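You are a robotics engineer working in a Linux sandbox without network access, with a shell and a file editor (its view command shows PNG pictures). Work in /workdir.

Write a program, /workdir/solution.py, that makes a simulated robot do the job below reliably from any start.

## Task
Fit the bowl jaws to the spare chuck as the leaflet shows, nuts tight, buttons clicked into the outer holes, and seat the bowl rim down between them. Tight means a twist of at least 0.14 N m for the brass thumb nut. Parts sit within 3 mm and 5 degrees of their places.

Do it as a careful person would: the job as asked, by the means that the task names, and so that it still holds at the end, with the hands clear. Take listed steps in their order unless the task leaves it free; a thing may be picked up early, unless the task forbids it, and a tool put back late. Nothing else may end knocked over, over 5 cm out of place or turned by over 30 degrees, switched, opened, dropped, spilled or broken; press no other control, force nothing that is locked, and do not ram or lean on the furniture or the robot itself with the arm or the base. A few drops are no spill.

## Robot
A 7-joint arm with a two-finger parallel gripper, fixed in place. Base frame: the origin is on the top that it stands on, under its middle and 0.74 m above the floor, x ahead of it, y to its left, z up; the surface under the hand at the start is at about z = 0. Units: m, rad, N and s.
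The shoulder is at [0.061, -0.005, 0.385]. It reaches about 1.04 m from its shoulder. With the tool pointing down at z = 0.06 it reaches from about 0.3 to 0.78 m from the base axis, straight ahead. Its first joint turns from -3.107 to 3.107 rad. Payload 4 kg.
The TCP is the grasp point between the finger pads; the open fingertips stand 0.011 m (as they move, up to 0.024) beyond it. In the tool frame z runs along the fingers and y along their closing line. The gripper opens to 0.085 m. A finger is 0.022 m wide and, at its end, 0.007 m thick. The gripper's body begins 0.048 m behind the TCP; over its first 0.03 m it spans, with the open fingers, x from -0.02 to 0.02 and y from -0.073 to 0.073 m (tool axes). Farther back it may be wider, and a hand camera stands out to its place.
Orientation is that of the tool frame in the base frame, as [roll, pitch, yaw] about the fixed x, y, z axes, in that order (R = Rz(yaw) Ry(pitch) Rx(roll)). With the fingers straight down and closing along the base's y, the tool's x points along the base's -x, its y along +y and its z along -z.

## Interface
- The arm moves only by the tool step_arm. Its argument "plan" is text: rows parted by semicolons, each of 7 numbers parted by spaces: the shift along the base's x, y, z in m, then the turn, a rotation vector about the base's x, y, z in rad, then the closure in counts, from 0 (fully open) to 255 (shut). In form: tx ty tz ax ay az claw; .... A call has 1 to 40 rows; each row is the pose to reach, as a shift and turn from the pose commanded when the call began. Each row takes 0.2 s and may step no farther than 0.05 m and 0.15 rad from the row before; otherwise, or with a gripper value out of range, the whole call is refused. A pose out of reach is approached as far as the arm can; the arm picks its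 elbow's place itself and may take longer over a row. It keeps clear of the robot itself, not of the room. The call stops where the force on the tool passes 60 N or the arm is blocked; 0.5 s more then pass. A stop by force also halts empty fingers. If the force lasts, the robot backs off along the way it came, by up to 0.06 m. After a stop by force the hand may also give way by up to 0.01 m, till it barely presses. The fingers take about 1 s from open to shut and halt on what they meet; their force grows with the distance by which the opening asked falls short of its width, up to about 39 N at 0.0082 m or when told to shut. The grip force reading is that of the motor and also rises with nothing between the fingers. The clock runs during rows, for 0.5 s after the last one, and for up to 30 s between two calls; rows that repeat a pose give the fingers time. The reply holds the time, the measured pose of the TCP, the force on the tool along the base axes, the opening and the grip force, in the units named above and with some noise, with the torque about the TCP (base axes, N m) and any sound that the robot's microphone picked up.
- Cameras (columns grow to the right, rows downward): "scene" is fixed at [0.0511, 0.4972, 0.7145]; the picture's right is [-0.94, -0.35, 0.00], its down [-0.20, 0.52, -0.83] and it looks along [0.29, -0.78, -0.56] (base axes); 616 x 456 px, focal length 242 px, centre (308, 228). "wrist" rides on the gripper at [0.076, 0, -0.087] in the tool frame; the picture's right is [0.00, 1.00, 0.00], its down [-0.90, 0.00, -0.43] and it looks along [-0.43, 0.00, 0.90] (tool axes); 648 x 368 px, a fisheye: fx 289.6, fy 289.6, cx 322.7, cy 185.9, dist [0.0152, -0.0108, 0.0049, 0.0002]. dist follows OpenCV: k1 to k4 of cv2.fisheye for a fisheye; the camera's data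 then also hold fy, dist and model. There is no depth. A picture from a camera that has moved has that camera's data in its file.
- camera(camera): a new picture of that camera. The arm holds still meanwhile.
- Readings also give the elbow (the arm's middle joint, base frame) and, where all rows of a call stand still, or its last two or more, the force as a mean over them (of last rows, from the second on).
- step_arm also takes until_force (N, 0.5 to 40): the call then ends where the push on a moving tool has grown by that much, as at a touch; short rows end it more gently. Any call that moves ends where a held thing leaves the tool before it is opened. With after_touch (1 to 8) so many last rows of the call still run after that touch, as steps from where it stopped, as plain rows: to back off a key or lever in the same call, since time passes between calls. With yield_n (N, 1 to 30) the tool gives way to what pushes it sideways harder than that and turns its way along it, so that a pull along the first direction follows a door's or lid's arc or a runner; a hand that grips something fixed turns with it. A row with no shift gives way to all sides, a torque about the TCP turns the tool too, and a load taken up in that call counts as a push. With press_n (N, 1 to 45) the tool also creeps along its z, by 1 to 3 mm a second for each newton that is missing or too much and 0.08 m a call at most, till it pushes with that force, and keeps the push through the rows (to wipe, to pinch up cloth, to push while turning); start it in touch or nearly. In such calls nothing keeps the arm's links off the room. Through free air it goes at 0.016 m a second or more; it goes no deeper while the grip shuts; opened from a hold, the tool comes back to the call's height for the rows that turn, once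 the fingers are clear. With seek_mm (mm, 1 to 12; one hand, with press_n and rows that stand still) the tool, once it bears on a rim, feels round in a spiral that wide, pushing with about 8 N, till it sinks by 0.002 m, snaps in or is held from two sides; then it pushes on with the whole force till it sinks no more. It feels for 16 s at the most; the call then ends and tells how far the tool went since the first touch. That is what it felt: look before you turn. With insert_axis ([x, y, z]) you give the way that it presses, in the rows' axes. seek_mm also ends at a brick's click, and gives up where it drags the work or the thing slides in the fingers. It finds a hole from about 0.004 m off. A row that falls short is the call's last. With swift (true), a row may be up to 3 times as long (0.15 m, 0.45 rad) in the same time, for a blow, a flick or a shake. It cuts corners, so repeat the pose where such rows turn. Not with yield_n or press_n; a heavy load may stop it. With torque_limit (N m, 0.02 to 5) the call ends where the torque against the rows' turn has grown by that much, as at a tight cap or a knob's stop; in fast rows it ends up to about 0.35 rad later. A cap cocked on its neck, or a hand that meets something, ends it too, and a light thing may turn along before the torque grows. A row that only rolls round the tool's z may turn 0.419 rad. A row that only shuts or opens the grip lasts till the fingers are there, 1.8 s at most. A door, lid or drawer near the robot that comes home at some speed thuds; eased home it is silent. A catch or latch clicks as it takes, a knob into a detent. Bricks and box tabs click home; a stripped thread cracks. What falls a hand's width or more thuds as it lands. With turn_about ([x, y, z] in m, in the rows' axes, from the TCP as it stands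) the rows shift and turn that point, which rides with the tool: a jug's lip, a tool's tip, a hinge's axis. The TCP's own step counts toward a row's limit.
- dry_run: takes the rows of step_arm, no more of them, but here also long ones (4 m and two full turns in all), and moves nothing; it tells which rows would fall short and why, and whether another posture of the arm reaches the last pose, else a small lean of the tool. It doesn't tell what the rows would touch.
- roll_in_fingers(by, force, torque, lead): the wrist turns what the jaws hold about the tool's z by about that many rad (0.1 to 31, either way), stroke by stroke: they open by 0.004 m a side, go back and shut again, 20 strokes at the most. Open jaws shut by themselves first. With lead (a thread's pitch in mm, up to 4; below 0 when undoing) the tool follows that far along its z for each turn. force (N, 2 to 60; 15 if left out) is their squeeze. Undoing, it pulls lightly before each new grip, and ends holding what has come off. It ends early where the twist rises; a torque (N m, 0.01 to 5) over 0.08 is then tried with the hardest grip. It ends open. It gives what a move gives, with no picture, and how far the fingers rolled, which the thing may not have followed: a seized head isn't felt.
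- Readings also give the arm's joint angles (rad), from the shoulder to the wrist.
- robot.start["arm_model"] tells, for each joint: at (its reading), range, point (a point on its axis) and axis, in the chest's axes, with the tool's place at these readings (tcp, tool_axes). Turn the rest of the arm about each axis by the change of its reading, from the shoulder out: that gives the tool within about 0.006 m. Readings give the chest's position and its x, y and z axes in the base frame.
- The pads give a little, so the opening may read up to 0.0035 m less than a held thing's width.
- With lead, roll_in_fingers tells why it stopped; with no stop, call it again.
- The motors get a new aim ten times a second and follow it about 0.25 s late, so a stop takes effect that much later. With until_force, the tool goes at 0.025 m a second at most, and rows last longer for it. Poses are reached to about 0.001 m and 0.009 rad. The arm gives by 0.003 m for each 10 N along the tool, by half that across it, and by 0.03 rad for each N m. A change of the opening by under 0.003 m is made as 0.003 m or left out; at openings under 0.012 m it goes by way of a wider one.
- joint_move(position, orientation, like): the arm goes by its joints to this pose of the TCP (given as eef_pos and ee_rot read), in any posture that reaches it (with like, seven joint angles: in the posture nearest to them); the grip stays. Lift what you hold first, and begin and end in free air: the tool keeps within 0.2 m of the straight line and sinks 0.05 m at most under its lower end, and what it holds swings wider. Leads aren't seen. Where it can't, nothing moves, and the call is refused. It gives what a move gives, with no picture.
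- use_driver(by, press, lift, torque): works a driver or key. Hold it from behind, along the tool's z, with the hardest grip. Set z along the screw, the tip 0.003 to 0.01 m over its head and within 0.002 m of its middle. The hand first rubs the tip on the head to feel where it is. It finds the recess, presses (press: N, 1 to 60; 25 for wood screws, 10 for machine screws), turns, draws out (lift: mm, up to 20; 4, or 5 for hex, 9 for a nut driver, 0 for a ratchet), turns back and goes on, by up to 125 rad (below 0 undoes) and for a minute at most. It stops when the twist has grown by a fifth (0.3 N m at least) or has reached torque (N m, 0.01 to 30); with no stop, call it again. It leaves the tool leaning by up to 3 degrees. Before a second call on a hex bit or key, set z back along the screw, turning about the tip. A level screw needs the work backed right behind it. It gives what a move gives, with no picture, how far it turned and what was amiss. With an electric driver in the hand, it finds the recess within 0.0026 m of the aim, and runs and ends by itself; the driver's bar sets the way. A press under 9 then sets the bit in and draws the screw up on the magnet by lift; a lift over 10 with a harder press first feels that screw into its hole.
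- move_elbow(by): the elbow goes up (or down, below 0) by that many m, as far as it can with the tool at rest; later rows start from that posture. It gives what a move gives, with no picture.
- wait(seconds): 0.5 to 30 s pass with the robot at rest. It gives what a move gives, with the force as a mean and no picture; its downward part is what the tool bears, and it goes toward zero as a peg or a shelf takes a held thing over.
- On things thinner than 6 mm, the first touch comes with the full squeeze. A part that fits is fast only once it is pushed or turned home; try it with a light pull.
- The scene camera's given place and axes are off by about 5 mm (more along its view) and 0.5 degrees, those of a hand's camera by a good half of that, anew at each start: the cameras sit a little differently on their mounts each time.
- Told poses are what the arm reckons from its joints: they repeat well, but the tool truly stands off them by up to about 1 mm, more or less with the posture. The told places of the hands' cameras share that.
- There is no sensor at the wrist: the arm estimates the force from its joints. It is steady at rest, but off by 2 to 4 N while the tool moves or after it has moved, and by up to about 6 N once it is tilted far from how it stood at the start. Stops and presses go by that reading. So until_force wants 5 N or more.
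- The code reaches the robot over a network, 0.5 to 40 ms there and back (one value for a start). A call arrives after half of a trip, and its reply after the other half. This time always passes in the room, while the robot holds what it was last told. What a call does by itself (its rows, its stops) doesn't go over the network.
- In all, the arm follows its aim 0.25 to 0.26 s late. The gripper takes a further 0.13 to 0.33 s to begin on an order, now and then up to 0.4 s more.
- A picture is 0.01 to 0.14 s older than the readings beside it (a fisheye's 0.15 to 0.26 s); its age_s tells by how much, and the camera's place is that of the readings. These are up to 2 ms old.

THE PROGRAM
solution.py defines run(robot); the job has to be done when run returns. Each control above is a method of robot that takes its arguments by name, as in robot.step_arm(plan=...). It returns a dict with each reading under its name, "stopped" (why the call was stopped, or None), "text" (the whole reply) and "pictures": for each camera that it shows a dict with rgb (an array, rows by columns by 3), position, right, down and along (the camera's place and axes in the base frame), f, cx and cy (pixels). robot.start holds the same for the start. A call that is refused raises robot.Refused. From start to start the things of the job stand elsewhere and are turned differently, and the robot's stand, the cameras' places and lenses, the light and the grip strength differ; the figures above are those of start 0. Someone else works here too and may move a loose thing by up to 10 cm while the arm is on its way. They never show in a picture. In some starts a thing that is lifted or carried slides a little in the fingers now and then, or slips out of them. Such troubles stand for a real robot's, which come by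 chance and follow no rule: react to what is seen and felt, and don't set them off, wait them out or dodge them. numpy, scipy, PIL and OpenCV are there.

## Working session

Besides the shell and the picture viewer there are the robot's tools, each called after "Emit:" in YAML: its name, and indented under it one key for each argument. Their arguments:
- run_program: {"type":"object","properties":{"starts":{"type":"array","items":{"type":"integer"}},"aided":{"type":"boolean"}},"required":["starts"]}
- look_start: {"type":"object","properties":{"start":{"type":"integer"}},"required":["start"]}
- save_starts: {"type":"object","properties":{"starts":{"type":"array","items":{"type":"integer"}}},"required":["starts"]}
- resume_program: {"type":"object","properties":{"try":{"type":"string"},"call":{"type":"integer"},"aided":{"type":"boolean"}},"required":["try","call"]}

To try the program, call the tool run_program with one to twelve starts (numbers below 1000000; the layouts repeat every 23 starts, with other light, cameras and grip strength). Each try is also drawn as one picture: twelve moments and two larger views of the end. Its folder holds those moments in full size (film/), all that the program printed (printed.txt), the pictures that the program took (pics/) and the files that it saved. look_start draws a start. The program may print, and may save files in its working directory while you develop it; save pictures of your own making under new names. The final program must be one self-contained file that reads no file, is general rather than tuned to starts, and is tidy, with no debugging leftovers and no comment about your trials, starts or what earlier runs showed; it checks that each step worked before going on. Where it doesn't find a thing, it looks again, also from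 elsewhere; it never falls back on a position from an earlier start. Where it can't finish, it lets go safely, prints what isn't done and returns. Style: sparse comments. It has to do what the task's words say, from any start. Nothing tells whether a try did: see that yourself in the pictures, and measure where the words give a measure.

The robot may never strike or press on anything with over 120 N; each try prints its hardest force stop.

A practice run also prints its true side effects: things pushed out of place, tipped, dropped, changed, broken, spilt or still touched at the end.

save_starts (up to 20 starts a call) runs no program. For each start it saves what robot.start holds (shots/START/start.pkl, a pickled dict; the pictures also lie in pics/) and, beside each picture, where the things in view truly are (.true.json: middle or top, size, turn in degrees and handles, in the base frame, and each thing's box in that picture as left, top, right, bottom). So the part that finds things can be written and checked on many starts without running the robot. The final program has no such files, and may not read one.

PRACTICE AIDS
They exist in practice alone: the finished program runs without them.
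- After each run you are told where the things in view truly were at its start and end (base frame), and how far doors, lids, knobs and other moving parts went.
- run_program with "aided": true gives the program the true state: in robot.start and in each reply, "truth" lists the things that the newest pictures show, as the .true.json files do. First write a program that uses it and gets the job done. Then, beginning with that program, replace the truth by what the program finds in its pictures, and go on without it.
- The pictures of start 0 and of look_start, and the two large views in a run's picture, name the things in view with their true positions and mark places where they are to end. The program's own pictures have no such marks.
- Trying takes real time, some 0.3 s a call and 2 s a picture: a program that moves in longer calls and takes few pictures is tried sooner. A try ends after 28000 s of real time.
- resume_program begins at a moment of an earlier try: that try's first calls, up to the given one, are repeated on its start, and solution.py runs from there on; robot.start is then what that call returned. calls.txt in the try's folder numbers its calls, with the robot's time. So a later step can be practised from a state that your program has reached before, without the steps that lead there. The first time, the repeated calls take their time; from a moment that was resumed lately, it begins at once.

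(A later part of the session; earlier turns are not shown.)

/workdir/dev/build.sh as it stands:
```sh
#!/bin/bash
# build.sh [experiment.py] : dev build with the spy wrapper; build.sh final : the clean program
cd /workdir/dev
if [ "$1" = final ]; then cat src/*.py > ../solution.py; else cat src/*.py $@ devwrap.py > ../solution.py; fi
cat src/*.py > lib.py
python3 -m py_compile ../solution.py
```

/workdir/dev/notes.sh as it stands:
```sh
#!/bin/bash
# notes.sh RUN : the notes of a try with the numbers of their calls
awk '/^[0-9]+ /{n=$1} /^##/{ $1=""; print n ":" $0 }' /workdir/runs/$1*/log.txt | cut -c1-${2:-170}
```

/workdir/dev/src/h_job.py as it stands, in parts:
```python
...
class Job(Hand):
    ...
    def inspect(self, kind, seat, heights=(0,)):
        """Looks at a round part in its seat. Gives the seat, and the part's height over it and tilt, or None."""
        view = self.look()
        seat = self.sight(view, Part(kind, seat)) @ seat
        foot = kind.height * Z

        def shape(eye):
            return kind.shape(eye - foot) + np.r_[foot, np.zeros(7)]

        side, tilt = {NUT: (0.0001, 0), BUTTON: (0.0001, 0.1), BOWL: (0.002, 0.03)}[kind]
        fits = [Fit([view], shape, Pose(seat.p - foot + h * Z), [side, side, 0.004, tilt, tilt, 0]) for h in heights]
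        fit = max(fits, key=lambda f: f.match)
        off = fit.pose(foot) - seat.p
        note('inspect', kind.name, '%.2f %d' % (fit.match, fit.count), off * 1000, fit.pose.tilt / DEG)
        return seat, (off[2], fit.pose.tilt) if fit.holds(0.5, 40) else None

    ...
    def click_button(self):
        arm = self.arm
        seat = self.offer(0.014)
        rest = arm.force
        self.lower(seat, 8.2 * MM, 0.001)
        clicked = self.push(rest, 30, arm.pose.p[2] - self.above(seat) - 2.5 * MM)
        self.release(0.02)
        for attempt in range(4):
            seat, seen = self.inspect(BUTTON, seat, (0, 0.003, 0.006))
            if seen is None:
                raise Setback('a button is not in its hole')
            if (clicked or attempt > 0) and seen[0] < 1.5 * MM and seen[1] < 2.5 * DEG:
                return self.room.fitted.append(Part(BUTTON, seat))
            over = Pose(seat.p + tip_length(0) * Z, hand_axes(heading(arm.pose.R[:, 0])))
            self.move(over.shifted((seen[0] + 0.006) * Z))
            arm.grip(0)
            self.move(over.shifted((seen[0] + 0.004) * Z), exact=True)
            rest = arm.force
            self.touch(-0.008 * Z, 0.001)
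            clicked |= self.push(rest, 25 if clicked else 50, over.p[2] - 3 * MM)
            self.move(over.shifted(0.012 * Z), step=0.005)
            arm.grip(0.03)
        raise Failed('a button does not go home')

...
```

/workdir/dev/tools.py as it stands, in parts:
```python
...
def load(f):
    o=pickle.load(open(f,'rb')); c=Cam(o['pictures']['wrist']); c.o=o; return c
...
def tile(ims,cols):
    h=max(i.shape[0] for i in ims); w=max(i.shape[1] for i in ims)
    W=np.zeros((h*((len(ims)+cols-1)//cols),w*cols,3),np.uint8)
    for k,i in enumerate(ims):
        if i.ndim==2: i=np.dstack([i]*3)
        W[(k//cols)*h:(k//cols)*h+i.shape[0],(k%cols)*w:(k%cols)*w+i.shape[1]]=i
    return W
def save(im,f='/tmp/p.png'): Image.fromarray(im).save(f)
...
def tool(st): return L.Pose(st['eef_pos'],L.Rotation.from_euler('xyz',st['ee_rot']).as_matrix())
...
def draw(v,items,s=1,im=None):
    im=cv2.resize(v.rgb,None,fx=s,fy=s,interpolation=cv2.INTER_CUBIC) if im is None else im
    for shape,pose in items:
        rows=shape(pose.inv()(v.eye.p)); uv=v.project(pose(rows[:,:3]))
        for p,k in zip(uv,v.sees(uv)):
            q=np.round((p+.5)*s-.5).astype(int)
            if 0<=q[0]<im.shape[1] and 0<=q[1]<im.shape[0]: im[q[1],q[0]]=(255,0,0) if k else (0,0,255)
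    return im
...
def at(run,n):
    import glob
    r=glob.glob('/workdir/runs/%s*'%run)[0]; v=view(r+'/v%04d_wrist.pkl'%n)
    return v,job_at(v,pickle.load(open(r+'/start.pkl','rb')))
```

```bash
cd /workdir/dev; sed -i 's/if fit.holds(0.5, 40) else None/if fit.holds(0.4, 40) else None/' src/h_job.py; ./build.sh; sed -i 's/if (clicked or attempt > 0) and seen\[0\]/if (clicked and len(self.room.fitted) % 2 or attempt > 0) and seen[0]/' ../solution.py; grep -n 'attempt > 0' ../solution.py
```

```text
1397:            if (clicked and len(self.room.fitted) % 2 or attempt > 0) and seen[0] < 1.5 * MM and seen[1] < 2.5 * DEG:
```

Emit:
run_program:
  starts: [47,48,49,50,51,52,53,54,55,56,57,58]
  aided: true

```text
start 47: the program ran to its end; ended at 589 s after 249 calls; force stops 0; side effects: none; picture: runs/022_start47/film.png
truly, at the start (base frame, m): spare chuck middle [0.5, -0.028, 0.051], turned -39.0 degrees; jaw plate middle [0.708, -0.242, 0.023], turned 135.0 degrees; jaw plate middle [0.611, -0.146, 0.023], turned 135.0 degrees; jaw plate middle [0.619, -0.388, 0.019], turned 62.0 degrees; jaw plate middle [0.541, -0.217, 0.023], turned 135.0 degrees; turned bowl middle [0.261, 0.075, 0.046], turned 137.0 degrees; brass thumb nut middle [0.78, -0.2, 0.025], turned 135.0 degrees; rubber button middle [0.425, 0.139, 0.022], turned 137.0 degrees; rubber button middle [0.389, 0.174, 0.022], turned 137.0 degrees; brass thumb nut middle [0.738, -0.158, 0.025], turned 135.0 degrees; rubber button middle [0.353, 0.208, 0.022], turned 137.0 degrees; rubber button middle [0.316, 0.242, 0.022], turned 137.0 degrees; brass thumb nut middle [0.695, -0.116, 0.025], turned 135.0 degrees; rubber button middle [0.391, 0.103, 0.022], turned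 137.0 degrees; rubber button middle [0.355, 0.137, 0.022], turned 137.0 degrees; brass thumb nut middle [0.652, -0.074, 0.025], turned 135.0 degrees
truly, at the end (base frame, m): spare chuck middle [0.5, -0.028, 0.051], turned -39.0 degrees; jaw plate middle [0.463, 0.001, 0.085], turned 51.0 degrees; jaw plate middle [0.529, 0.009, 0.085], turned -39.0 degrees; jaw plate middle [0.47, -0.065, 0.085], turned 141.0 degrees; jaw plate middle [0.536, -0.058, 0.085], turned -129.0 degrees; turned bowl middle [0.261, 0.075, 0.046], turned 137.0 degrees; brass thumb nut middle [0.78, -0.2, 0.025], turned 135.0 degrees; rubber button middle [0.425, 0.139, 0.022], turned 137.0 degrees; rubber button middle [0.389, 0.174, 0.022], turned 137.0 degrees; brass thumb nut middle [0.738, -0.158, 0.025], turned 135.0 degrees; rubber button middle [0.353, 0.208, 0.022], turned 137.0 degrees; rubber button middle [0.316, 0.242, 0.022], turned 137.0 degrees; brass thumb nut middle [0.695, -0.116, 0.025], turned 135.0 degrees; rubber button middle [0.391, 0.103, 0.022], turned 137.0 degrees; rubber button middle [0.355, 0.137, 0.022], turned 137.0 degrees; brass thumb nut middle [0.52, -0.003, 0.097], turned -21.0 degrees
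[219] Setback: a thumb nut is not where it was.
[225] Setback: a thumb nut is not where it was.
[231] Setback: a thumb nut is not where it was.
[237] Setback: a thumb nut is not where it was.
[243] Setback: a thumb nut is not where it was.
[249] Setback: a thumb nut is not where it was.
[249] Not done: a thumb nut is not where it was.

start 48: the program ran to its end; ended at 1193 s after 365 calls; force stops 0; side effects: bj nut0 is still touched; picture: runs/022_start48/film.png
truly, at the start (base frame, m): spare chuck middle [0.525, -0.105, 0.051], turned 137.0 degrees; jaw plate middle [0.752, -0.353, 0.023], turned 134.0 degrees; jaw plate middle [0.658, -0.255, 0.023], turned 134.0 degrees; jaw plate middle [0.646, -0.499, 0.015], turned -60.0 degrees; jaw plate middle [0.584, -0.302, 0.023], turned 141.0 degrees; turned bowl middle [0.282, -0.031, 0.046], turned 135.0 degrees; brass thumb nut middle [0.826, -0.314, 0.025], turned 134.0 degrees; rubber button middle [0.449, 0.028, 0.022], turned 135.0 degrees; rubber button middle [0.414, 0.064, 0.022], turned 135.0 degrees; brass thumb nut middle [0.787, -0.286, 0.025], turned 149.0 degrees; rubber button middle [0.379, 0.099, 0.022], turned 135.0 degrees; rubber button middle [0.343, 0.135, 0.022], turned 135.0 degrees; brass thumb nut middle [0.743, -0.227, 0.025], turned 134.0 degrees; rubber button middle [0.413, -0.007, 0.022], turned 135.0 degrees; rubber button middle [0.378, 0.028, 0.022], turned 135.0 degrees; brass thumb nut middle [0.701, -0.184, 0.025], turned 134.0 degrees
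truly, at the end (base frame, m): spare chuck middle [0.525, -0.105, 0.051], turned 137.0 degrees; jaw plate middle [0.49, -0.073, 0.085], turned 47.0 degrees; jaw plate middle [0.559, -0.137, 0.085], turned -134.0 degrees; jaw plate middle [0.557, -0.071, 0.085], turned -44.0 degrees; jaw plate middle [0.492, -0.139, 0.085], turned 136.0 degrees; turned bowl middle [0.282, -0.031, 0.046], turned 135.0 degrees; brass thumb nut middle [0.501, -0.082, 0.136], turned 133.0 degrees; rubber button middle [0.449, 0.028, 0.022], turned 135.0 degrees; brass thumb nut middle [0.547, -0.081, 0.097], turned -173.0 degrees; rubber button middle [0.379, 0.099, 0.022], turned 135.0 degrees; rubber button middle [0.343, 0.135, 0.022], turned 135.0 degrees; brass thumb nut middle [0.502, -0.129, 0.097], turned 67.0 degrees; rubber button middle [0.378, 0.028, 0.022], turned 135.0 degrees; brass thumb nut middle [0.549, -0.128, 0.097], turned 128.0 degrees; rubber button middle [0.343, 0.064, 0.022], turned 135.0 degrees; rubber button middle [0.308, 0.099, 0.022], turned 135.0 degrees
[342] Setback: the thumb nut is not seen in the fingers.
[349] Setback: the thumb nut is not seen in the fingers.
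[353] Setback: the thumb nut is not seen in the fingers.
[357] Setback: the thumb nut is not seen in the fingers.
[361] Setback: the thumb nut is not seen in the fingers.
[365] Setback: the thumb nut is not seen in the fingers.
[365] Not done: the thumb nut is not seen in the fingers.

start 49: the program ran to its end; ended at 1210 s after 411 calls; force stops 0; side effects: none; picture: runs/022_start49/film.png
truly, at the start (base frame, m): spare chuck middle [0.494, -0.029, 0.051], turned 122.0 degrees; jaw plate middle [0.716, -0.25, 0.023], turned 135.0 degrees; jaw plate middle [0.62, -0.154, 0.023], turned 135.0 degrees; jaw plate middle [0.641, -0.413, 0.018], turned 71.0 degrees; jaw plate middle [0.549, -0.225, 0.023], turned 135.0 degrees; turned bowl middle [0.265, 0.074, 0.046], turned 139.0 degrees; brass thumb nut middle [0.786, -0.185, 0.025], turned 87.0 degrees; rubber button middle [0.426, 0.145, 0.022], turned 139.0 degrees; rubber button middle [0.389, 0.178, 0.022], turned 139.0 degrees; brass thumb nut middle [0.746, -0.166, 0.025], turned 135.0 degrees; rubber button middle [0.351, 0.211, 0.022], turned 139.0 degrees; rubber button middle [0.313, 0.244, 0.022], turned 139.0 degrees; brass thumb nut middle [0.724, -0.126, 0.025], turned 13.0 degrees; rubber button middle [0.393, 0.107, 0.022], turned 139.0 degrees; rubber button middle [0.356, 0.14, 0.022], turned 139.0 degrees; brass thumb nut middle [0.661, -0.081, 0.025], turned 135.0 degrees
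truly, at the end (base frame, m): spare chuck middle [0.494, -0.029, 0.051], turned 122.0 degrees; jaw plate middle [0.535, -0.004, 0.085], turned -58.0 degrees; jaw plate middle [0.52, -0.069, 0.085], turned -148.0 degrees; jaw plate middle [0.47, 0.011, 0.085], turned 32.0 degrees; jaw plate middle [0.455, -0.055, 0.085], turned 122.0 degrees; turned bowl middle [0.265, 0.074, 0.046], turned 139.0 degrees; brass thumb nut middle [0.512, -0.057, 0.097], turned 122.0 degrees; brass thumb nut middle [0.522, -0.012, 0.097], turned -175.0 degrees; brass thumb nut middle [0.588, -0.142, 0.025], turned -59.0 degrees; brass thumb nut middle [0.477, -0.002, 0.097], turned 36.0 degrees; jaw board middle [0.654, -0.216, 0.013], turned 135.0 degrees; bowl jaws leaflet middle [0.313, -0.257, 0.133], turned 132.0 degrees; button board middle [0.304, 0.119, 0.009], turned 139.0 degrees
[75] Setback: the jaw plate slipped out of the fingers.
[239] Setback: the thumb nut slipped out of the fingers.
[362] Setback: a thumb nut is not where it was.
[378] Setback: a thumb nut is not where it was.
[388] Setback: a thumb nut is not where it was.
[398] Setback: a thumb nut is not where it was.
[411] Setback: a thumb nut is not where it was.
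[411] Not done: a thumb nut is not where it was.

start 50: the program ran to its end; ended at 1190 s after 373 calls; force stops 0; side effects: bj nut0 is still touched; picture: runs/022_start50/film.png
truly, at the start (base frame, m): spare chuck middle [0.519, -0.069, 0.051], turned -7.0 degrees; jaw plate middle [0.751, -0.285, 0.023], turned 135.0 degrees; jaw plate middle [0.655, -0.189, 0.023], turned 135.0 degrees; jaw plate middle [0.661, -0.364, 0.023], turned 25.0 degrees; jaw plate middle [0.584, -0.26, 0.023], turned 135.0 degrees; turned bowl middle [0.307, 0.041, 0.046], turned 139.0 degrees; brass thumb nut middle [0.824, -0.244, 0.025], turned 135.0 degrees; rubber button middle [0.469, 0.113, 0.022], turned 139.0 degrees; rubber button middle [0.431, 0.146, 0.022], turned 139.0 degrees; brass thumb nut middle [0.767, -0.186, 0.025], turned -93.0 degrees; rubber button middle [0.393, 0.179, 0.022], turned 139.0 degrees; rubber button middle [0.355, 0.211, 0.022], turned 139.0 degrees; brass thumb nut middle [0.739, -0.159, 0.025], turned 135.0 degrees; rubber button middle [0.436, 0.075, 0.022], turned 139.0 degrees; rubber button middle [0.398, 0.108, 0.022], turned 139.0 degrees; brass thumb nut middle [0.697, -0.117, 0.025], turned 135.0 degrees
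truly, at the end (base frame, m): spare chuck middle [0.519, -0.069, 0.051], turned -7.0 degrees; jaw plate middle [0.566, -0.074, 0.085], turned -98.0 degrees; jaw plate middle [0.472, -0.063, 0.085], turned 83.0 degrees; jaw plate middle [0.525, -0.022, 0.085], turned -7.0 degrees; jaw plate middle [0.513, -0.115, 0.085], turned 173.0 degrees; turned bowl middle [0.307, 0.041, 0.046], turned 139.0 degrees; brass thumb nut middle [0.486, -0.064, 0.136], turned 135.0 degrees; rubber button middle [0.469, 0.113, 0.022], turned 139.0 degrees; rubber button middle [0.431, 0.146, 0.022], turned 139.0 degrees; brass thumb nut middle [0.551, -0.073, 0.097], turned -87.0 degrees; rubber button middle [0.393, 0.179, 0.022], turned 139.0 degrees; rubber button middle [0.355, 0.211, 0.022], turned 139.0 degrees; brass thumb nut middle [0.523, -0.036, 0.097], turned 113.0 degrees; rubber button middle [0.436, 0.075, 0.022], turned 139.0 degrees; brass thumb nut middle [0.514, -0.101, 0.097], turned 51.0 degrees; rubber button middle [0.36, 0.141, 0.022], turned 139.0 degrees
[135] Setback: the jaw plate slipped out of the fingers.
[353] Setback: the thumb nut is not seen in the fingers.
[357] Setback: the thumb nut is not seen in the fingers.
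[361] Setback: the thumb nut is not seen in the fingers.
[365] Setback: the thumb nut is not seen in the fingers.
[369] Setback: the thumb nut is not seen in the fingers.
[373] Setback: the thumb nut is not seen in the fingers.
[373] Not done: the thumb nut is not seen in the fingers.

start 51: the program ran to its end; ended at 316 s after 206 calls; force stops 0; side effects: bj jaw2 is still touched; picture: runs/022_start51/film.png
truly, at the start (base frame, m): spare chuck middle [0.501, 0.074, 0.051], turned -123.0 degrees; jaw plate middle [0.23, -0.233, 0.02], turned -140.0 degrees; jaw plate middle [0.409, -0.112, 0.023], turned -160.0 degrees; jaw plate middle [0.18, -0.08, 0.02], turned -104.0 degrees; jaw plate middle [0.376, -0.026, 0.023], turned -145.0 degrees; turned bowl middle [0.628, 0.278, 0.046], turned 37.0 degrees; brass thumb nut middle [0.316, -0.286, 0.025], turned -105.0 degrees; rubber button middle [0.663, 0.105, 0.022], turned 37.0 degrees; rubber button middle [0.703, 0.134, 0.022], turned 37.0 degrees; brass thumb nut middle [0.372, -0.229, 0.025], turned 38.0 degrees; rubber button middle [0.743, 0.164, 0.022], turned 37.0 degrees; rubber button middle [0.783, 0.194, 0.022], turned 37.0 degrees; brass thumb nut middle [0.42, -0.192, 0.025], turned 38.0 degrees; rubber button middle [0.633, 0.145, 0.022], turned 37.0 degrees; rubber button middle [0.673, 0.175, 0.022], turned 37.0 degrees; brass thumb nut middle [0.467, -0.155, 0.025], turned 38.0 degrees
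truly, at the end (base frame, m): spare chuck middle [0.501, 0.074, 0.051], turned -123.0 degrees; jaw plate middle [0.461, 0.099, 0.085], turned 57.0 degrees; jaw plate middle [0.541, 0.047, 0.085], turned -123.0 degrees; jaw plate middle [0.229, -0.114, 0.06], turned -102.0 degrees; jaw plate middle [0.475, 0.034, 0.085], turned 147.0 degrees; turned bowl middle [0.628, 0.278, 0.046], turned 37.0 degrees; brass thumb nut middle [0.317, -0.287, 0.025], turned -105.0 degrees; rubber button middle [0.663, 0.105, 0.022], turned 37.0 degrees; rubber button middle [0.703, 0.134, 0.022], turned 37.0 degrees; brass thumb nut middle [0.373, -0.23, 0.025], turned 38.0 degrees; rubber button middle [0.743, 0.164, 0.022], turned 37.0 degrees; rubber button middle [0.783, 0.194, 0.022], turned 37.0 degrees; brass thumb nut middle [0.42, -0.193, 0.025], turned 38.0 degrees; rubber button middle [0.633, 0.145, 0.022], turned 37.0 degrees; rubber button middle [0.673, 0.175, 0.022], turned 37.0 degrees; brass thumb nut middle [0.468, -0.156, 0.025], turned 38.0 degrees
[150] Setback: the fingers did not take the jaw plate.
[167] Setback: the fingers did not take the jaw plate.
[184] Setback: the fingers did not take the jaw plate.
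[206] Not done: a move was refused: it found no way there; nothing moved.

start 52: the program ran to its end; ended at 245 s after 163 calls; force stops 0; side effects: none; picture: runs/022_start52/film.png
truly, at the start (base frame, m): spare chuck middle [0.294, -0.357, 0.051], turned -45.0 degrees; jaw plate middle [0.329, -0.683, 0.023], turned 90.0 degrees; jaw plate middle [0.329, -0.547, 0.023], turned 90.0 degrees; jaw plate middle [0.221, -0.72, 0.023], turned 122.0 degrees; jaw plate middle [0.229, -0.547, 0.023], turned 90.0 degrees; turned bowl middle [0.238, -0.129, 0.046], turned 89.0 degrees; brass thumb nut middle [0.41, -0.705, 0.025], turned 90.0 degrees; rubber button middle [0.397, -0.206, 0.022], turned 89.0 degrees; rubber button middle [0.397, -0.156, 0.022], turned 89.0 degrees; brass thumb nut middle [0.399, -0.619, 0.025], turned -91.0 degrees; rubber button middle [0.398, -0.106, 0.022], turned 89.0 degrees; rubber button middle [0.399, -0.056, 0.022], turned 89.0 degrees; brass thumb nut middle [0.41, -0.585, 0.025], turned 90.0 degrees; rubber button middle [0.347, -0.205, 0.022], turned 89.0 degrees; rubber button middle [0.347, -0.155, 0.022], turned 89.0 degrees; brass thumb nut middle [0.41, -0.525, 0.025], turned 90.0 degrees
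truly, at the end (base frame, m): spare chuck middle [0.294, -0.357, 0.051], turned -45.0 degrees; jaw plate middle [0.327, -0.391, 0.085], turned -136.0 degrees; jaw plate middle [0.26, -0.324, 0.085], turned 45.0 degrees; jaw plate middle [0.328, -0.324, 0.085], turned -45.0 degrees; jaw plate middle [0.261, -0.391, 0.085], turned 135.0 degrees; turned bowl middle [0.238, -0.129, 0.046], turned 89.0 degrees; brass thumb nut middle [0.41, -0.705, 0.025], turned 90.0 degrees; brass thumb nut middle [0.399, -0.619, 0.025], turned -91.0 degrees; brass thumb nut middle [0.41, -0.585, 0.025], turned 90.0 degrees; rubber button middle [0.347, -0.205, 0.022], turned 89.0 degrees; rubber button middle [0.347, -0.155, 0.022], turned 89.0 degrees; brass thumb nut middle [0.41, -0.525, 0.025], turned 90.0 degrees; rubber button middle [0.348, -0.105, 0.022], turned 89.0 degrees; rubber button middle [0.349, -0.055, 0.022], turned 89.0 degrees; bowl jaws leaflet middle [0.022, -0.39, 0.133], turned 89.0 degrees; jaw board middle [0.31, -0.615, 0.013], turned 90.0 degrees
[145] Setback: a jaw plate is not flat on its slide.
[163] Not done: a jaw plate is not to be found.

start 53: the program ran to its end; ended at 1150 s after 376 calls; force stops 0; side effects: bj nut0 is still touched; picture: runs/022_start53/film.png
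truly, at the start (base frame, m): spare chuck middle [0.489, -0.047, 0.051], turned 144.0 degrees; jaw plate middle [0.744, -0.293, 0.023], turned 128.0 degrees; jaw plate middle [0.661, -0.185, 0.023], turned 128.0 degrees; jaw plate middle [0.637, -0.438, 0.015], turned 113.0 degrees; jaw plate middle [0.582, -0.246, 0.023], turned 128.0 degrees; turned bowl middle [0.301, 0.053, 0.046], turned 135.0 degrees; brass thumb nut middle [0.821, -0.261, 0.025], turned 128.0 degrees; rubber button middle [0.467, 0.113, 0.022], turned 135.0 degrees; rubber button middle [0.431, 0.148, 0.022], turned 135.0 degrees; brass thumb nut middle [0.764, -0.212, 0.025], turned 159.0 degrees; rubber button middle [0.396, 0.184, 0.022], turned 135.0 degrees; rubber button middle [0.361, 0.219, 0.022], turned 135.0 degrees; brass thumb nut middle [0.748, -0.166, 0.025], turned 128.0 degrees; rubber button middle [0.431, 0.078, 0.022], turned 135.0 degrees; rubber button middle [0.396, 0.113, 0.022], turned 135.0 degrees; brass thumb nut middle [0.712, -0.119, 0.025], turned 128.0 degrees
truly, at the end (base frame, m): spare chuck middle [0.489, -0.047, 0.051], turned 144.0 degrees; jaw plate middle [0.517, -0.008, 0.085], turned -36.0 degrees; jaw plate middle [0.528, -0.075, 0.085], turned -126.0 degrees; jaw plate middle [0.451, -0.019, 0.085], turned 54.0 degrees; jaw plate middle [0.461, -0.085, 0.085], turned 144.0 degrees; turned bowl middle [0.301, 0.053, 0.046], turned 135.0 degrees; brass thumb nut middle [0.515, -0.066, 0.134], turned 127.0 degrees; rubber button middle [0.467, 0.113, 0.022], turned 135.0 degrees; rubber button middle [0.431, 0.148, 0.022], turned 135.0 degrees; brass thumb nut middle [0.47, -0.073, 0.097], turned 151.0 degrees; rubber button middle [0.396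, 0.184, 0.022], turned 135.0 degrees; rubber button middle [0.361, 0.219, 0.022], turned 135.0 degrees; brass thumb nut middle [0.462, -0.027, 0.097], turned 74.0 degrees; rubber button middle [0.431, 0.078, 0.022], turned 135.0 degrees; rubber button middle [0.396, 0.113, 0.022], turned 135.0 degrees; brass thumb nut middle [0.509, -0.02, 0.097], turned 15.0 degrees
[115] Setback: the jaw plate slipped out of the fingers.
[356] Setback: the thumb nut is not seen in the fingers.
[360] Setback: the thumb nut is not seen in the fingers.
[364] Setback: the thumb nut is not seen in the fingers.
[368] Setback: the thumb nut is not seen in the fingers.
[372] Setback: the thumb nut is not seen in the fingers.
[376] Setback: the thumb nut is not seen in the fingers.
[376] Not done: the thumb nut is not seen in the fingers.

start 54: the program ran to its end; ended at 2077 s after 876 calls; force stops 0; side effects: none; picture: runs/022_start54/film.png
truly, at the start (base frame, m): spare chuck middle [0.458, -0.183, 0.051], turned 119.0 degrees; jaw plate middle [0.68, -0.427, 0.023], turned 135.0 degrees; jaw plate middle [0.584, -0.331, 0.023], turned 135.0 degrees; jaw plate middle [0.596, -0.466, 0.023], turned -43.0 degrees; jaw plate middle [0.504, -0.375, 0.023], turned -24.0 degrees; turned bowl middle [0.232, -0.097, 0.046], turned 135.0 degrees; brass thumb nut middle [0.757, -0.37, 0.025], turned -87.0 degrees; rubber button middle [0.398, -0.038, 0.022], turned 135.0 degrees; rubber button middle [0.363, -0.002, 0.022], turned 135.0 degrees; brass thumb nut middle [0.711, -0.343, 0.025], turned 135.0 degrees; rubber button middle [0.328, 0.033, 0.022], turned 135.0 degrees; rubber button middle [0.292, 0.069, 0.022], turned 135.0 degrees; brass thumb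 nut middle [0.668, -0.301, 0.025], turned 135.0 degrees; rubber button middle [0.363, -0.073, 0.022], turned 135.0 degrees; rubber button middle [0.328, -0.037, 0.022], turned 135.0 degrees; brass thumb nut middle [0.626, -0.258, 0.025], turned 135.0 degrees
truly, at the end (base frame, m): spare chuck middle [0.458, -0.183, 0.051], turned 119.0 degrees; jaw plate middle [0.482, -0.224, 0.085], turned -151.0 degrees; jaw plate middle [0.417, -0.207, 0.085], turned 119.0 degrees; jaw plate middle [0.5, -0.16, 0.085], turned -61.0 degrees; jaw plate middle [0.435, -0.142, 0.085], turned 29.0 degrees; turned bowl middle [0.458, -0.183, 0.118], turned -90.0 degrees; rubber button middle [0.394, -0.191, 0.093], turned 135.0 degrees; rubber button middle [0.499, -0.132, 0.094], turned 135.0 degrees; rubber button middle [0.51, -0.223, 0.093], turned 120.0 degrees; rubber button middle [0.407, -0.143, 0.094], turned -150.0 degrees; rubber button middle [0.451, -0.119, 0.093], turned 150.0 degrees; rubber button middle [0.418, -0.235, 0.093], turned 150.0 degrees; rubber button middle [0.523, -0.176, 0.093], turned -90.0 degrees; rubber button middle [0.467, -0.248, 0.093], turned -137.0 degrees; button board middle [0.275, -0.055, 0.009], turned 135.0 degrees; bowl jaws leaflet middle [0.218, -0.37, 0.133], turned 141.0 degrees
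[44] Setback: the jaw plate slipped out of the fingers.
[122] Setback: a move was stopped: stopped in row 5: the held thing left the tool; the commanded pose is now the measured one.
[124] Setback: the jaw plate slipped out of the fingers.
[876] Done.

start 55: the program ran to its end; ended at 257 s after 174 calls; force stops 0; side effects: bj jaw2 is still touched; picture: runs/022_start55/film.png
truly, at the start (base frame, m): spare chuck middle [0.562, -0.095, 0.051], turned 149.0 degrees; jaw plate middle [0.785, -0.322, 0.023], turned 136.0 degrees; jaw plate middle [0.686, -0.228, 0.023], turned 136.0 degrees; jaw plate middle [0.755, -0.461, 0.02], turned 98.0 degrees; jaw plate middle [0.617, -0.3, 0.023], turned 136.0 degrees; turned bowl middle [0.347, 0.01, 0.046], turned 140.0 degrees; brass thumb nut middle [0.84, -0.283, 0.025], turned -146.0 degrees; rubber button middle [0.507, 0.085, 0.022], turned 140.0 degrees; rubber button middle [0.468, 0.117, 0.022], turned 140.0 degrees; brass thumb nut middle [0.813, -0.237, 0.025], turned 136.0 degrees; rubber button middle [0.43, 0.149, 0.022], turned 140.0 degrees; rubber button middle [0.391, 0.181, 0.022], turned 140.0 degrees; brass thumb nut middle [0.769, -0.196, 0.025], turned 136.0 degrees; rubber button middle [0.475, 0.047, 0.022], turned 140.0 degrees; rubber button middle [0.436, 0.079, 0.022], turned 140.0 degrees; brass thumb nut middle [0.726, -0.154, 0.025], turned 136.0 degrees
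truly, at the end (base frame, m): spare chuck middle [0.562, -0.095, 0.051], turned 149.0 degrees; jaw plate middle [0.521, -0.071, 0.085], turned 59.0 degrees; jaw plate middle [0.603, -0.12, 0.085], turned -121.0 degrees; jaw plate middle [0.775, -0.499, 0.143], turned 104.0 degrees; jaw plate middle [0.537, -0.136, 0.085], turned 149.0 degrees; turned bowl middle [0.347, 0.01, 0.046], turned 140.0 degrees; rubber button middle [0.507, 0.085, 0.022], turned 140.0 degrees; rubber button middle [0.468, 0.117, 0.022], turned 140.0 degrees; rubber button middle [0.43, 0.149, 0.022], turned 140.0 degrees; rubber button middle [0.391, 0.181, 0.022], turned 140.0 degrees; rubber button middle [0.475, 0.047, 0.022], turned 140.0 degrees; rubber button middle [0.436, 0.079, 0.022], turned 140.0 degrees; brass thumb nut middle [0.726, -0.154, 0.025], turned 136.0 degrees; rubber button middle [0.398, 0.111, 0.022], turned 140.0 degrees; rubber button middle [0.359, 0.143, 0.022], turned 140.0 degrees; jaw board middle [0.722, -0.288, 0.013], turned 136.0 degrees
[132] Setback: the fingers did not take the jaw plate.
[149] Setback: the fingers did not take the jaw plate.
[174] Not done: a move was refused: it found no way there; nothing moved.

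start 56: the program ran to its end; ended at 1952 s after 848 calls; force stops 0; side effects: none; picture: runs/022_start56/film.png
truly, at the start (base frame, m): spare chuck middle [0.501, -0.012, 0.051], turned 115.0 degrees; jaw plate middle [0.716, -0.25, 0.023], turned 135.0 degrees; jaw plate middle [0.62, -0.154, 0.023], turned 135.0 degrees; jaw plate middle [0.661, -0.367, 0.023], turned 106.0 degrees; jaw plate middle [0.549, -0.225, 0.023], turned 135.0 degrees; turned bowl middle [0.258, 0.07, 0.046], turned 136.0 degrees; brass thumb nut middle [0.779, -0.187, 0.025], turned -23.0 degrees; rubber button middle [0.423, 0.133, 0.022], turned 136.0 degrees; rubber button middle [0.387, 0.168, 0.022], turned 136.0 degrees; brass thumb nut middle [0.746, -0.166, 0.025], turned 135.0 degrees; rubber button middle [0.351, 0.203, 0.022], turned 136.0 degrees; rubber button middle [0.315, 0.237, 0.022], turned 136.0 degrees; rubber button middle [0.388, 0.097, 0.022], turned 136.0 degrees; rubber button middle [0.352, 0.132, 0.022], turned 136.0 degrees; brass thumb nut middle [0.661, -0.081, 0.025], turned 135.0 degrees; rubber button middle [0.316, 0.166, 0.022], turned 136.0 degrees
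truly, at the end (base frame, m): spare chuck middle [0.501, -0.012, 0.051], turned 115.0 degrees; jaw plate middle [0.544, 0.008, 0.085], turned -65.0 degrees; jaw plate middle [0.458, -0.033, 0.085], turned 115.0 degrees; jaw plate middle [0.481, 0.03, 0.085], turned 24.0 degrees; jaw plate middle [0.522, -0.056, 0.085], turned -155.0 degrees; turned bowl middle [0.502, -0.012, 0.118], turned 121.0 degrees; rubber button middle [0.436, -0.016, 0.094], turned 141.0 degrees; rubber button middle [0.566, -0.009, 0.093], turned 136.0 degrees; rubber button middle [0.457, -0.061, 0.094], turned 121.0 degrees; rubber button middle [0.499, 0.052, 0.093], turned 151.0 degrees; rubber button middle [0.454, 0.032, 0.093], turned 136.0 degrees; rubber button middle [0.505, -0.078, 0.094], turned 121.0 degrees; rubber button middle [0.55, -0.057, 0.093], turned 136.0 degrees; rubber button middle [0.545, 0.036, 0.094], turned 136.0 degrees; button board middle [0.3, 0.113, 0.009], turned 136.0 degrees; jaw board middle [0.654, -0.216, 0.013], turned 135.0 degrees
[95] Setback: a jaw plate is not where it was.
[386] Setback: a button is not where it was.
[478] Setback: the button does not go onto its seat.
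[718] Setback: a button is not where it was.
[848] Done.

start 57: the program ran to its end; ended at 1137 s after 371 calls; force stops 0; side effects: bj nut0 is still touched; picture: runs/022_start57/film.png
truly, at the start (base frame, m): spare chuck middle [0.51, -0.046, 0.051], turned 149.0 degrees; jaw plate middle [0.751, -0.285, 0.023], turned 135.0 degrees; jaw plate middle [0.655, -0.189, 0.023], turned 135.0 degrees; jaw plate middle [0.596, -0.407, 0.005], turned -39.0 degrees; jaw plate middle [0.584, -0.26, 0.023], turned 135.0 degrees; turned bowl middle [0.304, 0.055, 0.046], turned 136.0 degrees; brass thumb nut middle [0.824, -0.244, 0.025], turned 135.0 degrees; rubber button middle [0.469, 0.117, 0.022], turned 136.0 degrees; rubber button middle [0.433, 0.152, 0.022], turned 136.0 degrees; brass thumb nut middle [0.781, -0.202, 0.025], turned 135.0 degrees; rubber button middle [0.397, 0.187, 0.022], turned 136.0 degrees; rubber button middle [0.361, 0.222, 0.022], turned 136.0 degrees; brass thumb nut middle [0.739, -0.159, 0.025], turned 135.0 degrees; rubber button middle [0.434, 0.082, 0.022], turned 136.0 degrees; rubber button middle [0.398, 0.116, 0.022], turned 136.0 degrees; brass thumb nut middle [0.697, -0.117, 0.025], turned 135.0 degrees
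truly, at the end (base frame, m): spare chuck middle [0.51, -0.046, 0.051], turned 149.0 degrees; jaw plate middle [0.47, -0.021, 0.085], turned 58.0 degrees; jaw plate middle [0.551, -0.071, 0.085], turned -122.0 degrees; jaw plate middle [0.536, -0.006, 0.085], turned -32.0 degrees; jaw plate middle [0.486, -0.087, 0.085], turned 148.0 degrees; turned bowl middle [0.304, 0.055, 0.046], turned 136.0 degrees; brass thumb nut middle [0.539, -0.064, 0.136], turned 135.0 degrees; rubber button middle [0.469, 0.117, 0.022], turned 136.0 degrees; rubber button middle [0.433, 0.152, 0.022], turned 136.0 degrees; brass thumb nut middle [0.493, -0.075, 0.097], turned 126.0 degrees; rubber button middle [0.397, 0.187, 0.022], turned 136.0 degrees; rubber button middle [0.361, 0.222, 0.022], turned 136.0 degrees; brass thumb nut middle [0.482, -0.029, 0.097], turned 142.0 degrees; rubber button middle [0.434, 0.082, 0.022], turned 136.0 degrees; rubber button middle [0.398, 0.116, 0.022], turned 136.0 degrees; brass thumb nut middle [0.528, -0.018, 0.097], turned -143.0 degrees
[351] Setback: the thumb nut is not seen in the fingers.
[355] Setback: the thumb nut is not seen in the fingers.
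[359] Setback: the thumb nut is not seen in the fingers.
[363] Setback: the thumb nut is not seen in the fingers.
[367] Setback: the thumb nut is not seen in the fingers.
[371] Setback: the thumb nut is not seen in the fingers.
[371] Not done: the thumb nut is not seen in the fingers.

start 58: the program ran to its end; ended at 1162 s after 376 calls; force stops 0; side effects: bj nut0 is still touched; picture: runs/022_start58/film.png
truly, at the start (base frame, m): spare chuck middle [0.545, -0.068, 0.051], turned 130.0 degrees; jaw plate middle [0.807, -0.347, 0.019], turned 147.0 degrees; jaw plate middle [0.655, -0.189, 0.023], turned 135.0 degrees; jaw plate middle [0.683, -0.315, 0.023], turned -145.0 degrees; jaw plate middle [0.584, -0.26, 0.023], turned 135.0 degrees; turned bowl middle [0.285, 0.068, 0.046], turned 125.0 degrees; brass thumb nut middle [0.824, -0.244, 0.025], turned 135.0 degrees; rubber button middle [0.459, 0.098, 0.022], turned 125.0 degrees; rubber button middle [0.43, 0.139, 0.022], turned 125.0 degrees; brass thumb nut middle [0.781, -0.202, 0.025], turned 135.0 degrees; rubber button middle [0.402, 0.18, 0.022], turned 125.0 degrees; rubber button middle [0.373, 0.221, 0.022], turned 125.0 degrees; brass thumb nut middle [0.739, -0.159, 0.025], turned 135.0 degrees; rubber button middle [0.418, 0.07, 0.022], turned 125.0 degrees; rubber button middle [0.389, 0.111, 0.022], turned 125.0 degrees; brass thumb nut middle [0.696, -0.117, 0.025], turned 135.0 degrees
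truly, at the end (base frame, m): spare chuck middle [0.545, -0.068, 0.051], turned 130.0 degrees; jaw plate middle [0.582, -0.038, 0.085], turned -50.0 degrees; jaw plate middle [0.516, -0.032, 0.085], turned 40.0 degrees; jaw plate middle [0.509, -0.099, 0.085], turned 129.0 degrees; jaw plate middle [0.576, -0.105, 0.085], turned -140.0 degrees; turned bowl middle [0.285, 0.068, 0.046], turned 125.0 degrees; brass thumb nut middle [0.525, -0.043, 0.136], turned 150.0 degrees; rubber button middle [0.459, 0.098, 0.022], turned 125.0 degrees; rubber button middle [0.43, 0.139, 0.022], turned 125.0 degrees; brass thumb nut middle [0.52, -0.089, 0.097], turned 128.0 degrees; rubber button middle [0.402, 0.18, 0.022], turned 125.0 degrees; rubber button middle [0.373, 0.221, 0.022], turned 125.0 degrees; brass thumb nut middle [0.567, -0.094, 0.097], turned 84.0 degrees; rubber button middle [0.389, 0.111, 0.022], turned 125.0 degrees; brass thumb nut middle [0.571, -0.047, 0.097], turned 39.0 degrees; rubber button middle [0.361, 0.152, 0.022], turned 125.0 degrees
[356] Setback: the thumb nut is not seen in the fingers.
[360] Setback: the thumb nut is not seen in the fingers.
[364] Setback: the thumb nut is not seen in the fingers.
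[368] Setback: the thumb nut is not seen in the fingers.
[372] Setback: the thumb nut is not seen in the fingers.
[376] Setback: the thumb nut is not seen in the fingers.
[376] Not done: the thumb nut is not seen in the fingers.
```

```bash
cd /workdir/dev; for s in 54 56; do ./notes.sh 022_start$s 110 | grep -E 'pushed|inspect (button|bowl)|lower|seek|Setback' | awk -F: '$1>400' | tr '\n' ';' | sed 's/inspect button/I/g; s/lower/\nL/g' | cut -c1-330; echo; done; python3 - <<'E'
import pickle,glob
for s in (54,56):
  last={}
  for f in sorted(glob.glob('../runs/022_start%d/v*_wrist.pkl'%s)):
    n=int(f[-14:-10]); o=pickle.load(open(f,'rb'))
    for t in o['truth']:
        k=tuple(round(c/.02) for c in t['centre'][:2])
        if 0.09<t['centre'][2]<0.1 and 'button' in t['name'] and last.get(k)!=t['tilt']: print('(%d: %d)'%(n,t['tilt']),end=' '); last[k]=t['tilt']
  print()
E
```

```text
433: 
L 7.8999 [-0.5 0.8 2.6];446: pushed 1.8999 3 [-1.5 2.1 25.9];451: I 0.99 74 [-0.1903 0.0502 -0.3297] 0.8403;463: pushed 2.2636 0 [-3.1 2.4 27.7];468: I 0.99 74 [-0.1982 0.087 -0.1587] 0.8586;494: 
L 7.0988 [-1. 0.3 2.2];503: pushed 2.0988 3 [-0.8 1.7 16.2];508: I 0.93 74 [-0.2057 0.1851 -0.4899] 1.0403;535: 
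L 6.9002 [-0.9 0.7 2. ];545: pushed 2.1002 3 [-1.4 0.3 16.6];550: I 0.93 74 [-0.3036 0.0722 -0.3349] 1.2241;563: pushed 2.1636 0 [-3.8 0.9 26.4];568: I 0.96 74 [-0.3506 0.2051 -0.6113] 1.5715;595: 
L 5.9999 [0.7 0.5 1.3];603: pushed 2.4999 3 [-1.8 -0.1 12.4];608: I 0.93 74 [-0.3999 0.1704 -0.1897] 1.632;635: 
L 7.9998 [-1.3 1.2 2.4];648: pushed 1.7998 3 [-2.6 1.4 20.7];653: I 0.96 74 [-0.263 -0.1114 0.1388] 0.9337;668: pushed 2.2636 0 [-3.6 2. 27.6];673: I 0.99 74 [-0.2012 -0.0057 0.1381] 0.6974;699: 
L 7.4019 [0.5 0.9 2.2];710: pushed 2.2019 3 [-2. 0.6 21.7];715: I 1.00 74 [-0.0564 0.1036 -0.0467] 0.4741;740: 
L 7.3995 [-0.1 -0.3 2.6];752: pushed 1.8995 3 [-1.1 0.7 18.2];757: I 0.88 74 [-0.2003 0.2302 -0.1282] 1.0503;773: pushed 2.4636 0 [-4. 2.4 27.9];778: I 0.95 74 [-0.2678 -0.1132 -0.0964] 0.9731;805: 
L 8.897 [ 1.2 -0.8 1.7];806: seek 6.5619 stopped in row 3: it sank and bears again, or is held from two sides; the commanded pose is n;818: pushed 7.1619 0 [-3.7 2.1 30.4];823: I 0.80 74 [-1.5005 1.8321 9.6438] 8.3157;841: pushed 2.2636 3 [-1.6 0.5 22.4];846: I 1.00 74 [-0.1975 0.1169 0.0161] 0.888;872: 
L -0.5023 [ 1.4 -0.7 1. ];876: inspect bowl 0.89 126 [0.3306 0.3206 0.3208] 0.3959;

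413: 
L 7.6004 [-0.1 0.5 -0.7];423: pushed 3.3004 3 [-1.8 0.6 13.2];428: I 0.96 74 [-0.1924 0.1884 -0.4198] 0.9727;442: pushed 2.7636 0 [-4.2 -0.5 27.3];447: I 0.93 74 [-0.2449 0.2669 -0.4691] 1.2365;477: 
L 8.2281 [-0.2 -0.6 -0.4];478: seek 8.2346 stopped in row 3: it sank and bears again, or is held from two sides; the commanded pose is n;478: Setback: the button does not go onto its seat.;487: 
L 8.3275 [ 0.5 -1.2 0.4];488: seek 6.534 None;497: pushed 2.234 3 [-3.2 0. 26. ];502: I 0.96 74 [-0.4125 0.3445 -0.0292] 1.8172;528: 
L 7.5999 [-0.1 -0.3 0.6];541: pushed 1.8999 3 [-1.6 -0.5 25.2];546: I 0.93 74 [0.0394 0.1699 0.1206] 0.4274;558: pushed 2.7636 0 [-3.8 -0.1 26.6];563: I 0.91 74 [-0.012 0.2994 0.0688] 0.8259;590: 
L 8.0004 [ 0.5 -0.9 0. ];602: pushed 2.5004 3 [-2.4 0.8 20. ];607: I 0.88 75 [-0.3066 0.0292 0.128 ] 1.1487;634: 
L 6.1995 [ 0.7 -2.6 -1.5];643: pushed 2.7995 3 [-1.6 0.5 13.7];648: I 0.88 74 [-0.7797 -0.2058 -0.676 ] 2.9188;662: pushed 2.7636 0 [-4.4 0.8 26.9];667: I 0.93 74 [-0.6787 0.0035 -0.7616] 2.4904;694: 
L 7.5999 [ 0.6 -0.6 1. ];704: pushed 2.5999 3 [-1.4 0.5 18.8];709: I 0.96 75 [-0.1567 0.1374 -0.0463] 0.7826;718: Setback: a button is not where it was.;743: 
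L 7.0997 [-0.2 -0.7 1.5];753: pushed 2.3997 3 [-2.5 0.3 15.3];758: I 0.99 74 [ 0.0399 -0.0229 0.0293] 0.1044;771: pushed 2.7636 0 [-4.3 -0.5 25.5];776: I 0.95 74 [-0.3903 -0.2092 -0.428 ] 1.64;803: 
L 7.5999 [-0.1 -0.5 1.2];815: pushed 1.9999 3 [-2.1 0.8 18.9];820: I 0.93 74 [-0.2582 0.1962 -0.3453] 1.1257;844: 
L 0.2023 [-1.5 -0.5 2.4];848: inspect bowl 0.85 130 [1.1151 0.5514 0.1356] 0.3853;

(451: 0) (508: 0) (550: 0) (608: 0) (653: 0) (715: 0) (803: 4) (823: 2) 
(428: 0) (502: 0) (546: 0) (607: 0) (648: 0) (709: 0) (758: 1) (776: 0) (824: 0) 
```

```bash
cd /workdir/dev; for s in 48 50 53 57 58; do ./notes.sh 022_start$s 100 | grep -B4 -m1 'not seen in the' | tr '\n' ';'; echo; done; for s in 47 49; do ./notes.sh 022_start$s 100 | grep -B3 -m2 'nut is not where' | tr '\n' ';'; echo; done; cat > n9.py <<'E'
from tools import *
from lib import *
ims=[]
for s,n in ((48,342),(50,353),(53,356),(57,351),(58,356),(48,349)):
    v,j=at('022_start%d'%s,n)
    im=draw(v,[(nut_shape,v.tool@j.held)],4); ims.append(im[720:1120,1090:1490])
    print(s,[t for t in v.o['truth'] if 'nut' in t['name'] and t['centre'][2]!=0.097 and t['centre'][2]!=0.025][-1:],(v.tool@j.held)([0,0,-.007]))
save(tile(ims,3))
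E
python3 n9.py
```

```text
329: located thumb nut 0.7561 [-0.054 0.042 0. ] [ 0.8255 -0.3139 0.032 ] 0.0 0.0;329: grip 0.0208 20.0 0.6981;337: feel 0.62 63 [ 0. 0.0552 -0.0287] [0. 0. 0.] 0.0208;342: feel 0.41 63 [ 0. 0.1596 -0.2969] [-0. -0. -0.] 0.0208;342: Setback: the thumb nut is not seen in the fingers.;
341: located thumb nut 0.7927 [0.0382 0.0803 0. ] [ 0.8235 -0.2439 0.032 ] 0.0 0.0;341: grip 0.0208 15.0 0.5236;347: feel 0.63 65 [-0. 0.0966 -0.1154] [ 0. 0. -0.] 0.0209;353: feel 0.38 65 [-0. 0.0635 -0.0603] [-0. -0. -0.] 0.0209;353: Setback: the thumb nut is not seen in the fingers.;
345: located thumb nut 0.8232 [ 0.0353 -0.0679 0. ] [ 0.8207 -0.2614 0.032 ] 0.0 0.0;345: grip 0.0208 15.0 0.5236;351: feel 0.55 64 [-0. -0.0119 -1.9555] [ 0. -0. 0.] 0.0208;356: feel 0.40 65 [ 0. -0.1236 0.1486] [ 0. -0. -0.] 0.0208;356: Setback: the thumb nut is not seen in the fingers.;
340: located thumb nut 0.7561 [0.0016 0.0991 0. ] [ 0.8239 -0.244 0.032 ] 0.0 0.0;340: grip 0.0208 15.0 0.5236;346: feel 0.73 64 [ 0. -0.0017 -0.6698] [-0. 0. 0.] 0.0207;351: feel 0.36 64 [-0. -0.0408 -0.4107] [-0. -0. 0.] 0.0207;351: Setback: the thumb nut is not seen in the fingers.;
345: located thumb nut 0.8855 [ 0.0402 -0.0062 0. ] [ 0.8239 -0.2441 0.032 ] 0.0 0.0;345: grip 0.0208 15.0 0.5236;351: feel 0.67 64 [ 0. 0.0141 -0.022 ] [ 0. 0. -0.] 0.0208;356: feel 0.42 64 [ 0. -0.1496 -0.1441] [-0. 0. 0.] 0.0208;356: Setback: the thumb nut is not seen in the fingers.;
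209: roll False 2.007;215: sight 0.91 314 [0.0913 0.195 ];215: inspect thumb nut 0.77 83 [-0.0034 0.0832 -0.0435] 0.0;219: Setback: a thumb nut is not where it was.;225: Setback: a thumb nut is not where it was.;
345: roll True 1.134;351: sight 1.00 292 [ 0.0018 -0.0651];351: inspect thumb nut 0.82 83 [ 0.0087 -0.0139 0.5964] 0.0;362: Setback: a thumb nut is not where it was.;378: Setback: a thumb nut is not where it was.;
48 [{'name': 'brass thumb nut', 'centre': [0.501, -0.083, 0.136], 'size': [0.021, 0.021, 0.014], 'yaw': 133.0, 'tilt': 0, 'foot_top_z': [0.129, 0.143]}] [ 0.5006 -0.0827  0.136 ]
50 [{'name': 'brass thumb nut', 'centre': [0.487, -0.064, 0.136], 'size': [0.021, 0.021, 0.014], 'yaw': 135.0, 'tilt': 0, 'foot_top_z': [0.129, 0.143]}] [ 0.4863 -0.0642  0.1358]
53 [{'name': 'brass thumb nut', 'centre': [0.515, -0.066, 0.134], 'size': [0.021, 0.021, 0.014], 'yaw': 127.0, 'tilt': 0, 'foot_top_z': [0.126, 0.141]}] [ 0.5148 -0.0667  0.1359]
57 [{'name': 'brass thumb nut', 'centre': [0.538, -0.063, 0.136], 'size': [0.021, 0.021, 0.014], 'yaw': 135.0, 'tilt': 0, 'foot_top_z': [0.129, 0.143]}] [ 0.5382 -0.0634  0.1357]
58 [{'name': 'brass thumb nut', 'centre': [0.524, -0.043, 0.136], 'size': [0.021, 0.021, 0.014], 'yaw': 150.0, 'tilt': 0, 'foot_top_z': [0.129, 0.143]}] [ 0.5244 -0.043   0.1361]
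48 [{'name': 'brass thumb nut', 'centre': [0.501, -0.083, 0.114], 'size': [0.021, 0.021, 0.014], 'yaw': 133.0, 'tilt': 0, 'foot_top_z': [0.107, 0.121]}] [ 0.5006 -0.0829  0.1141]
```

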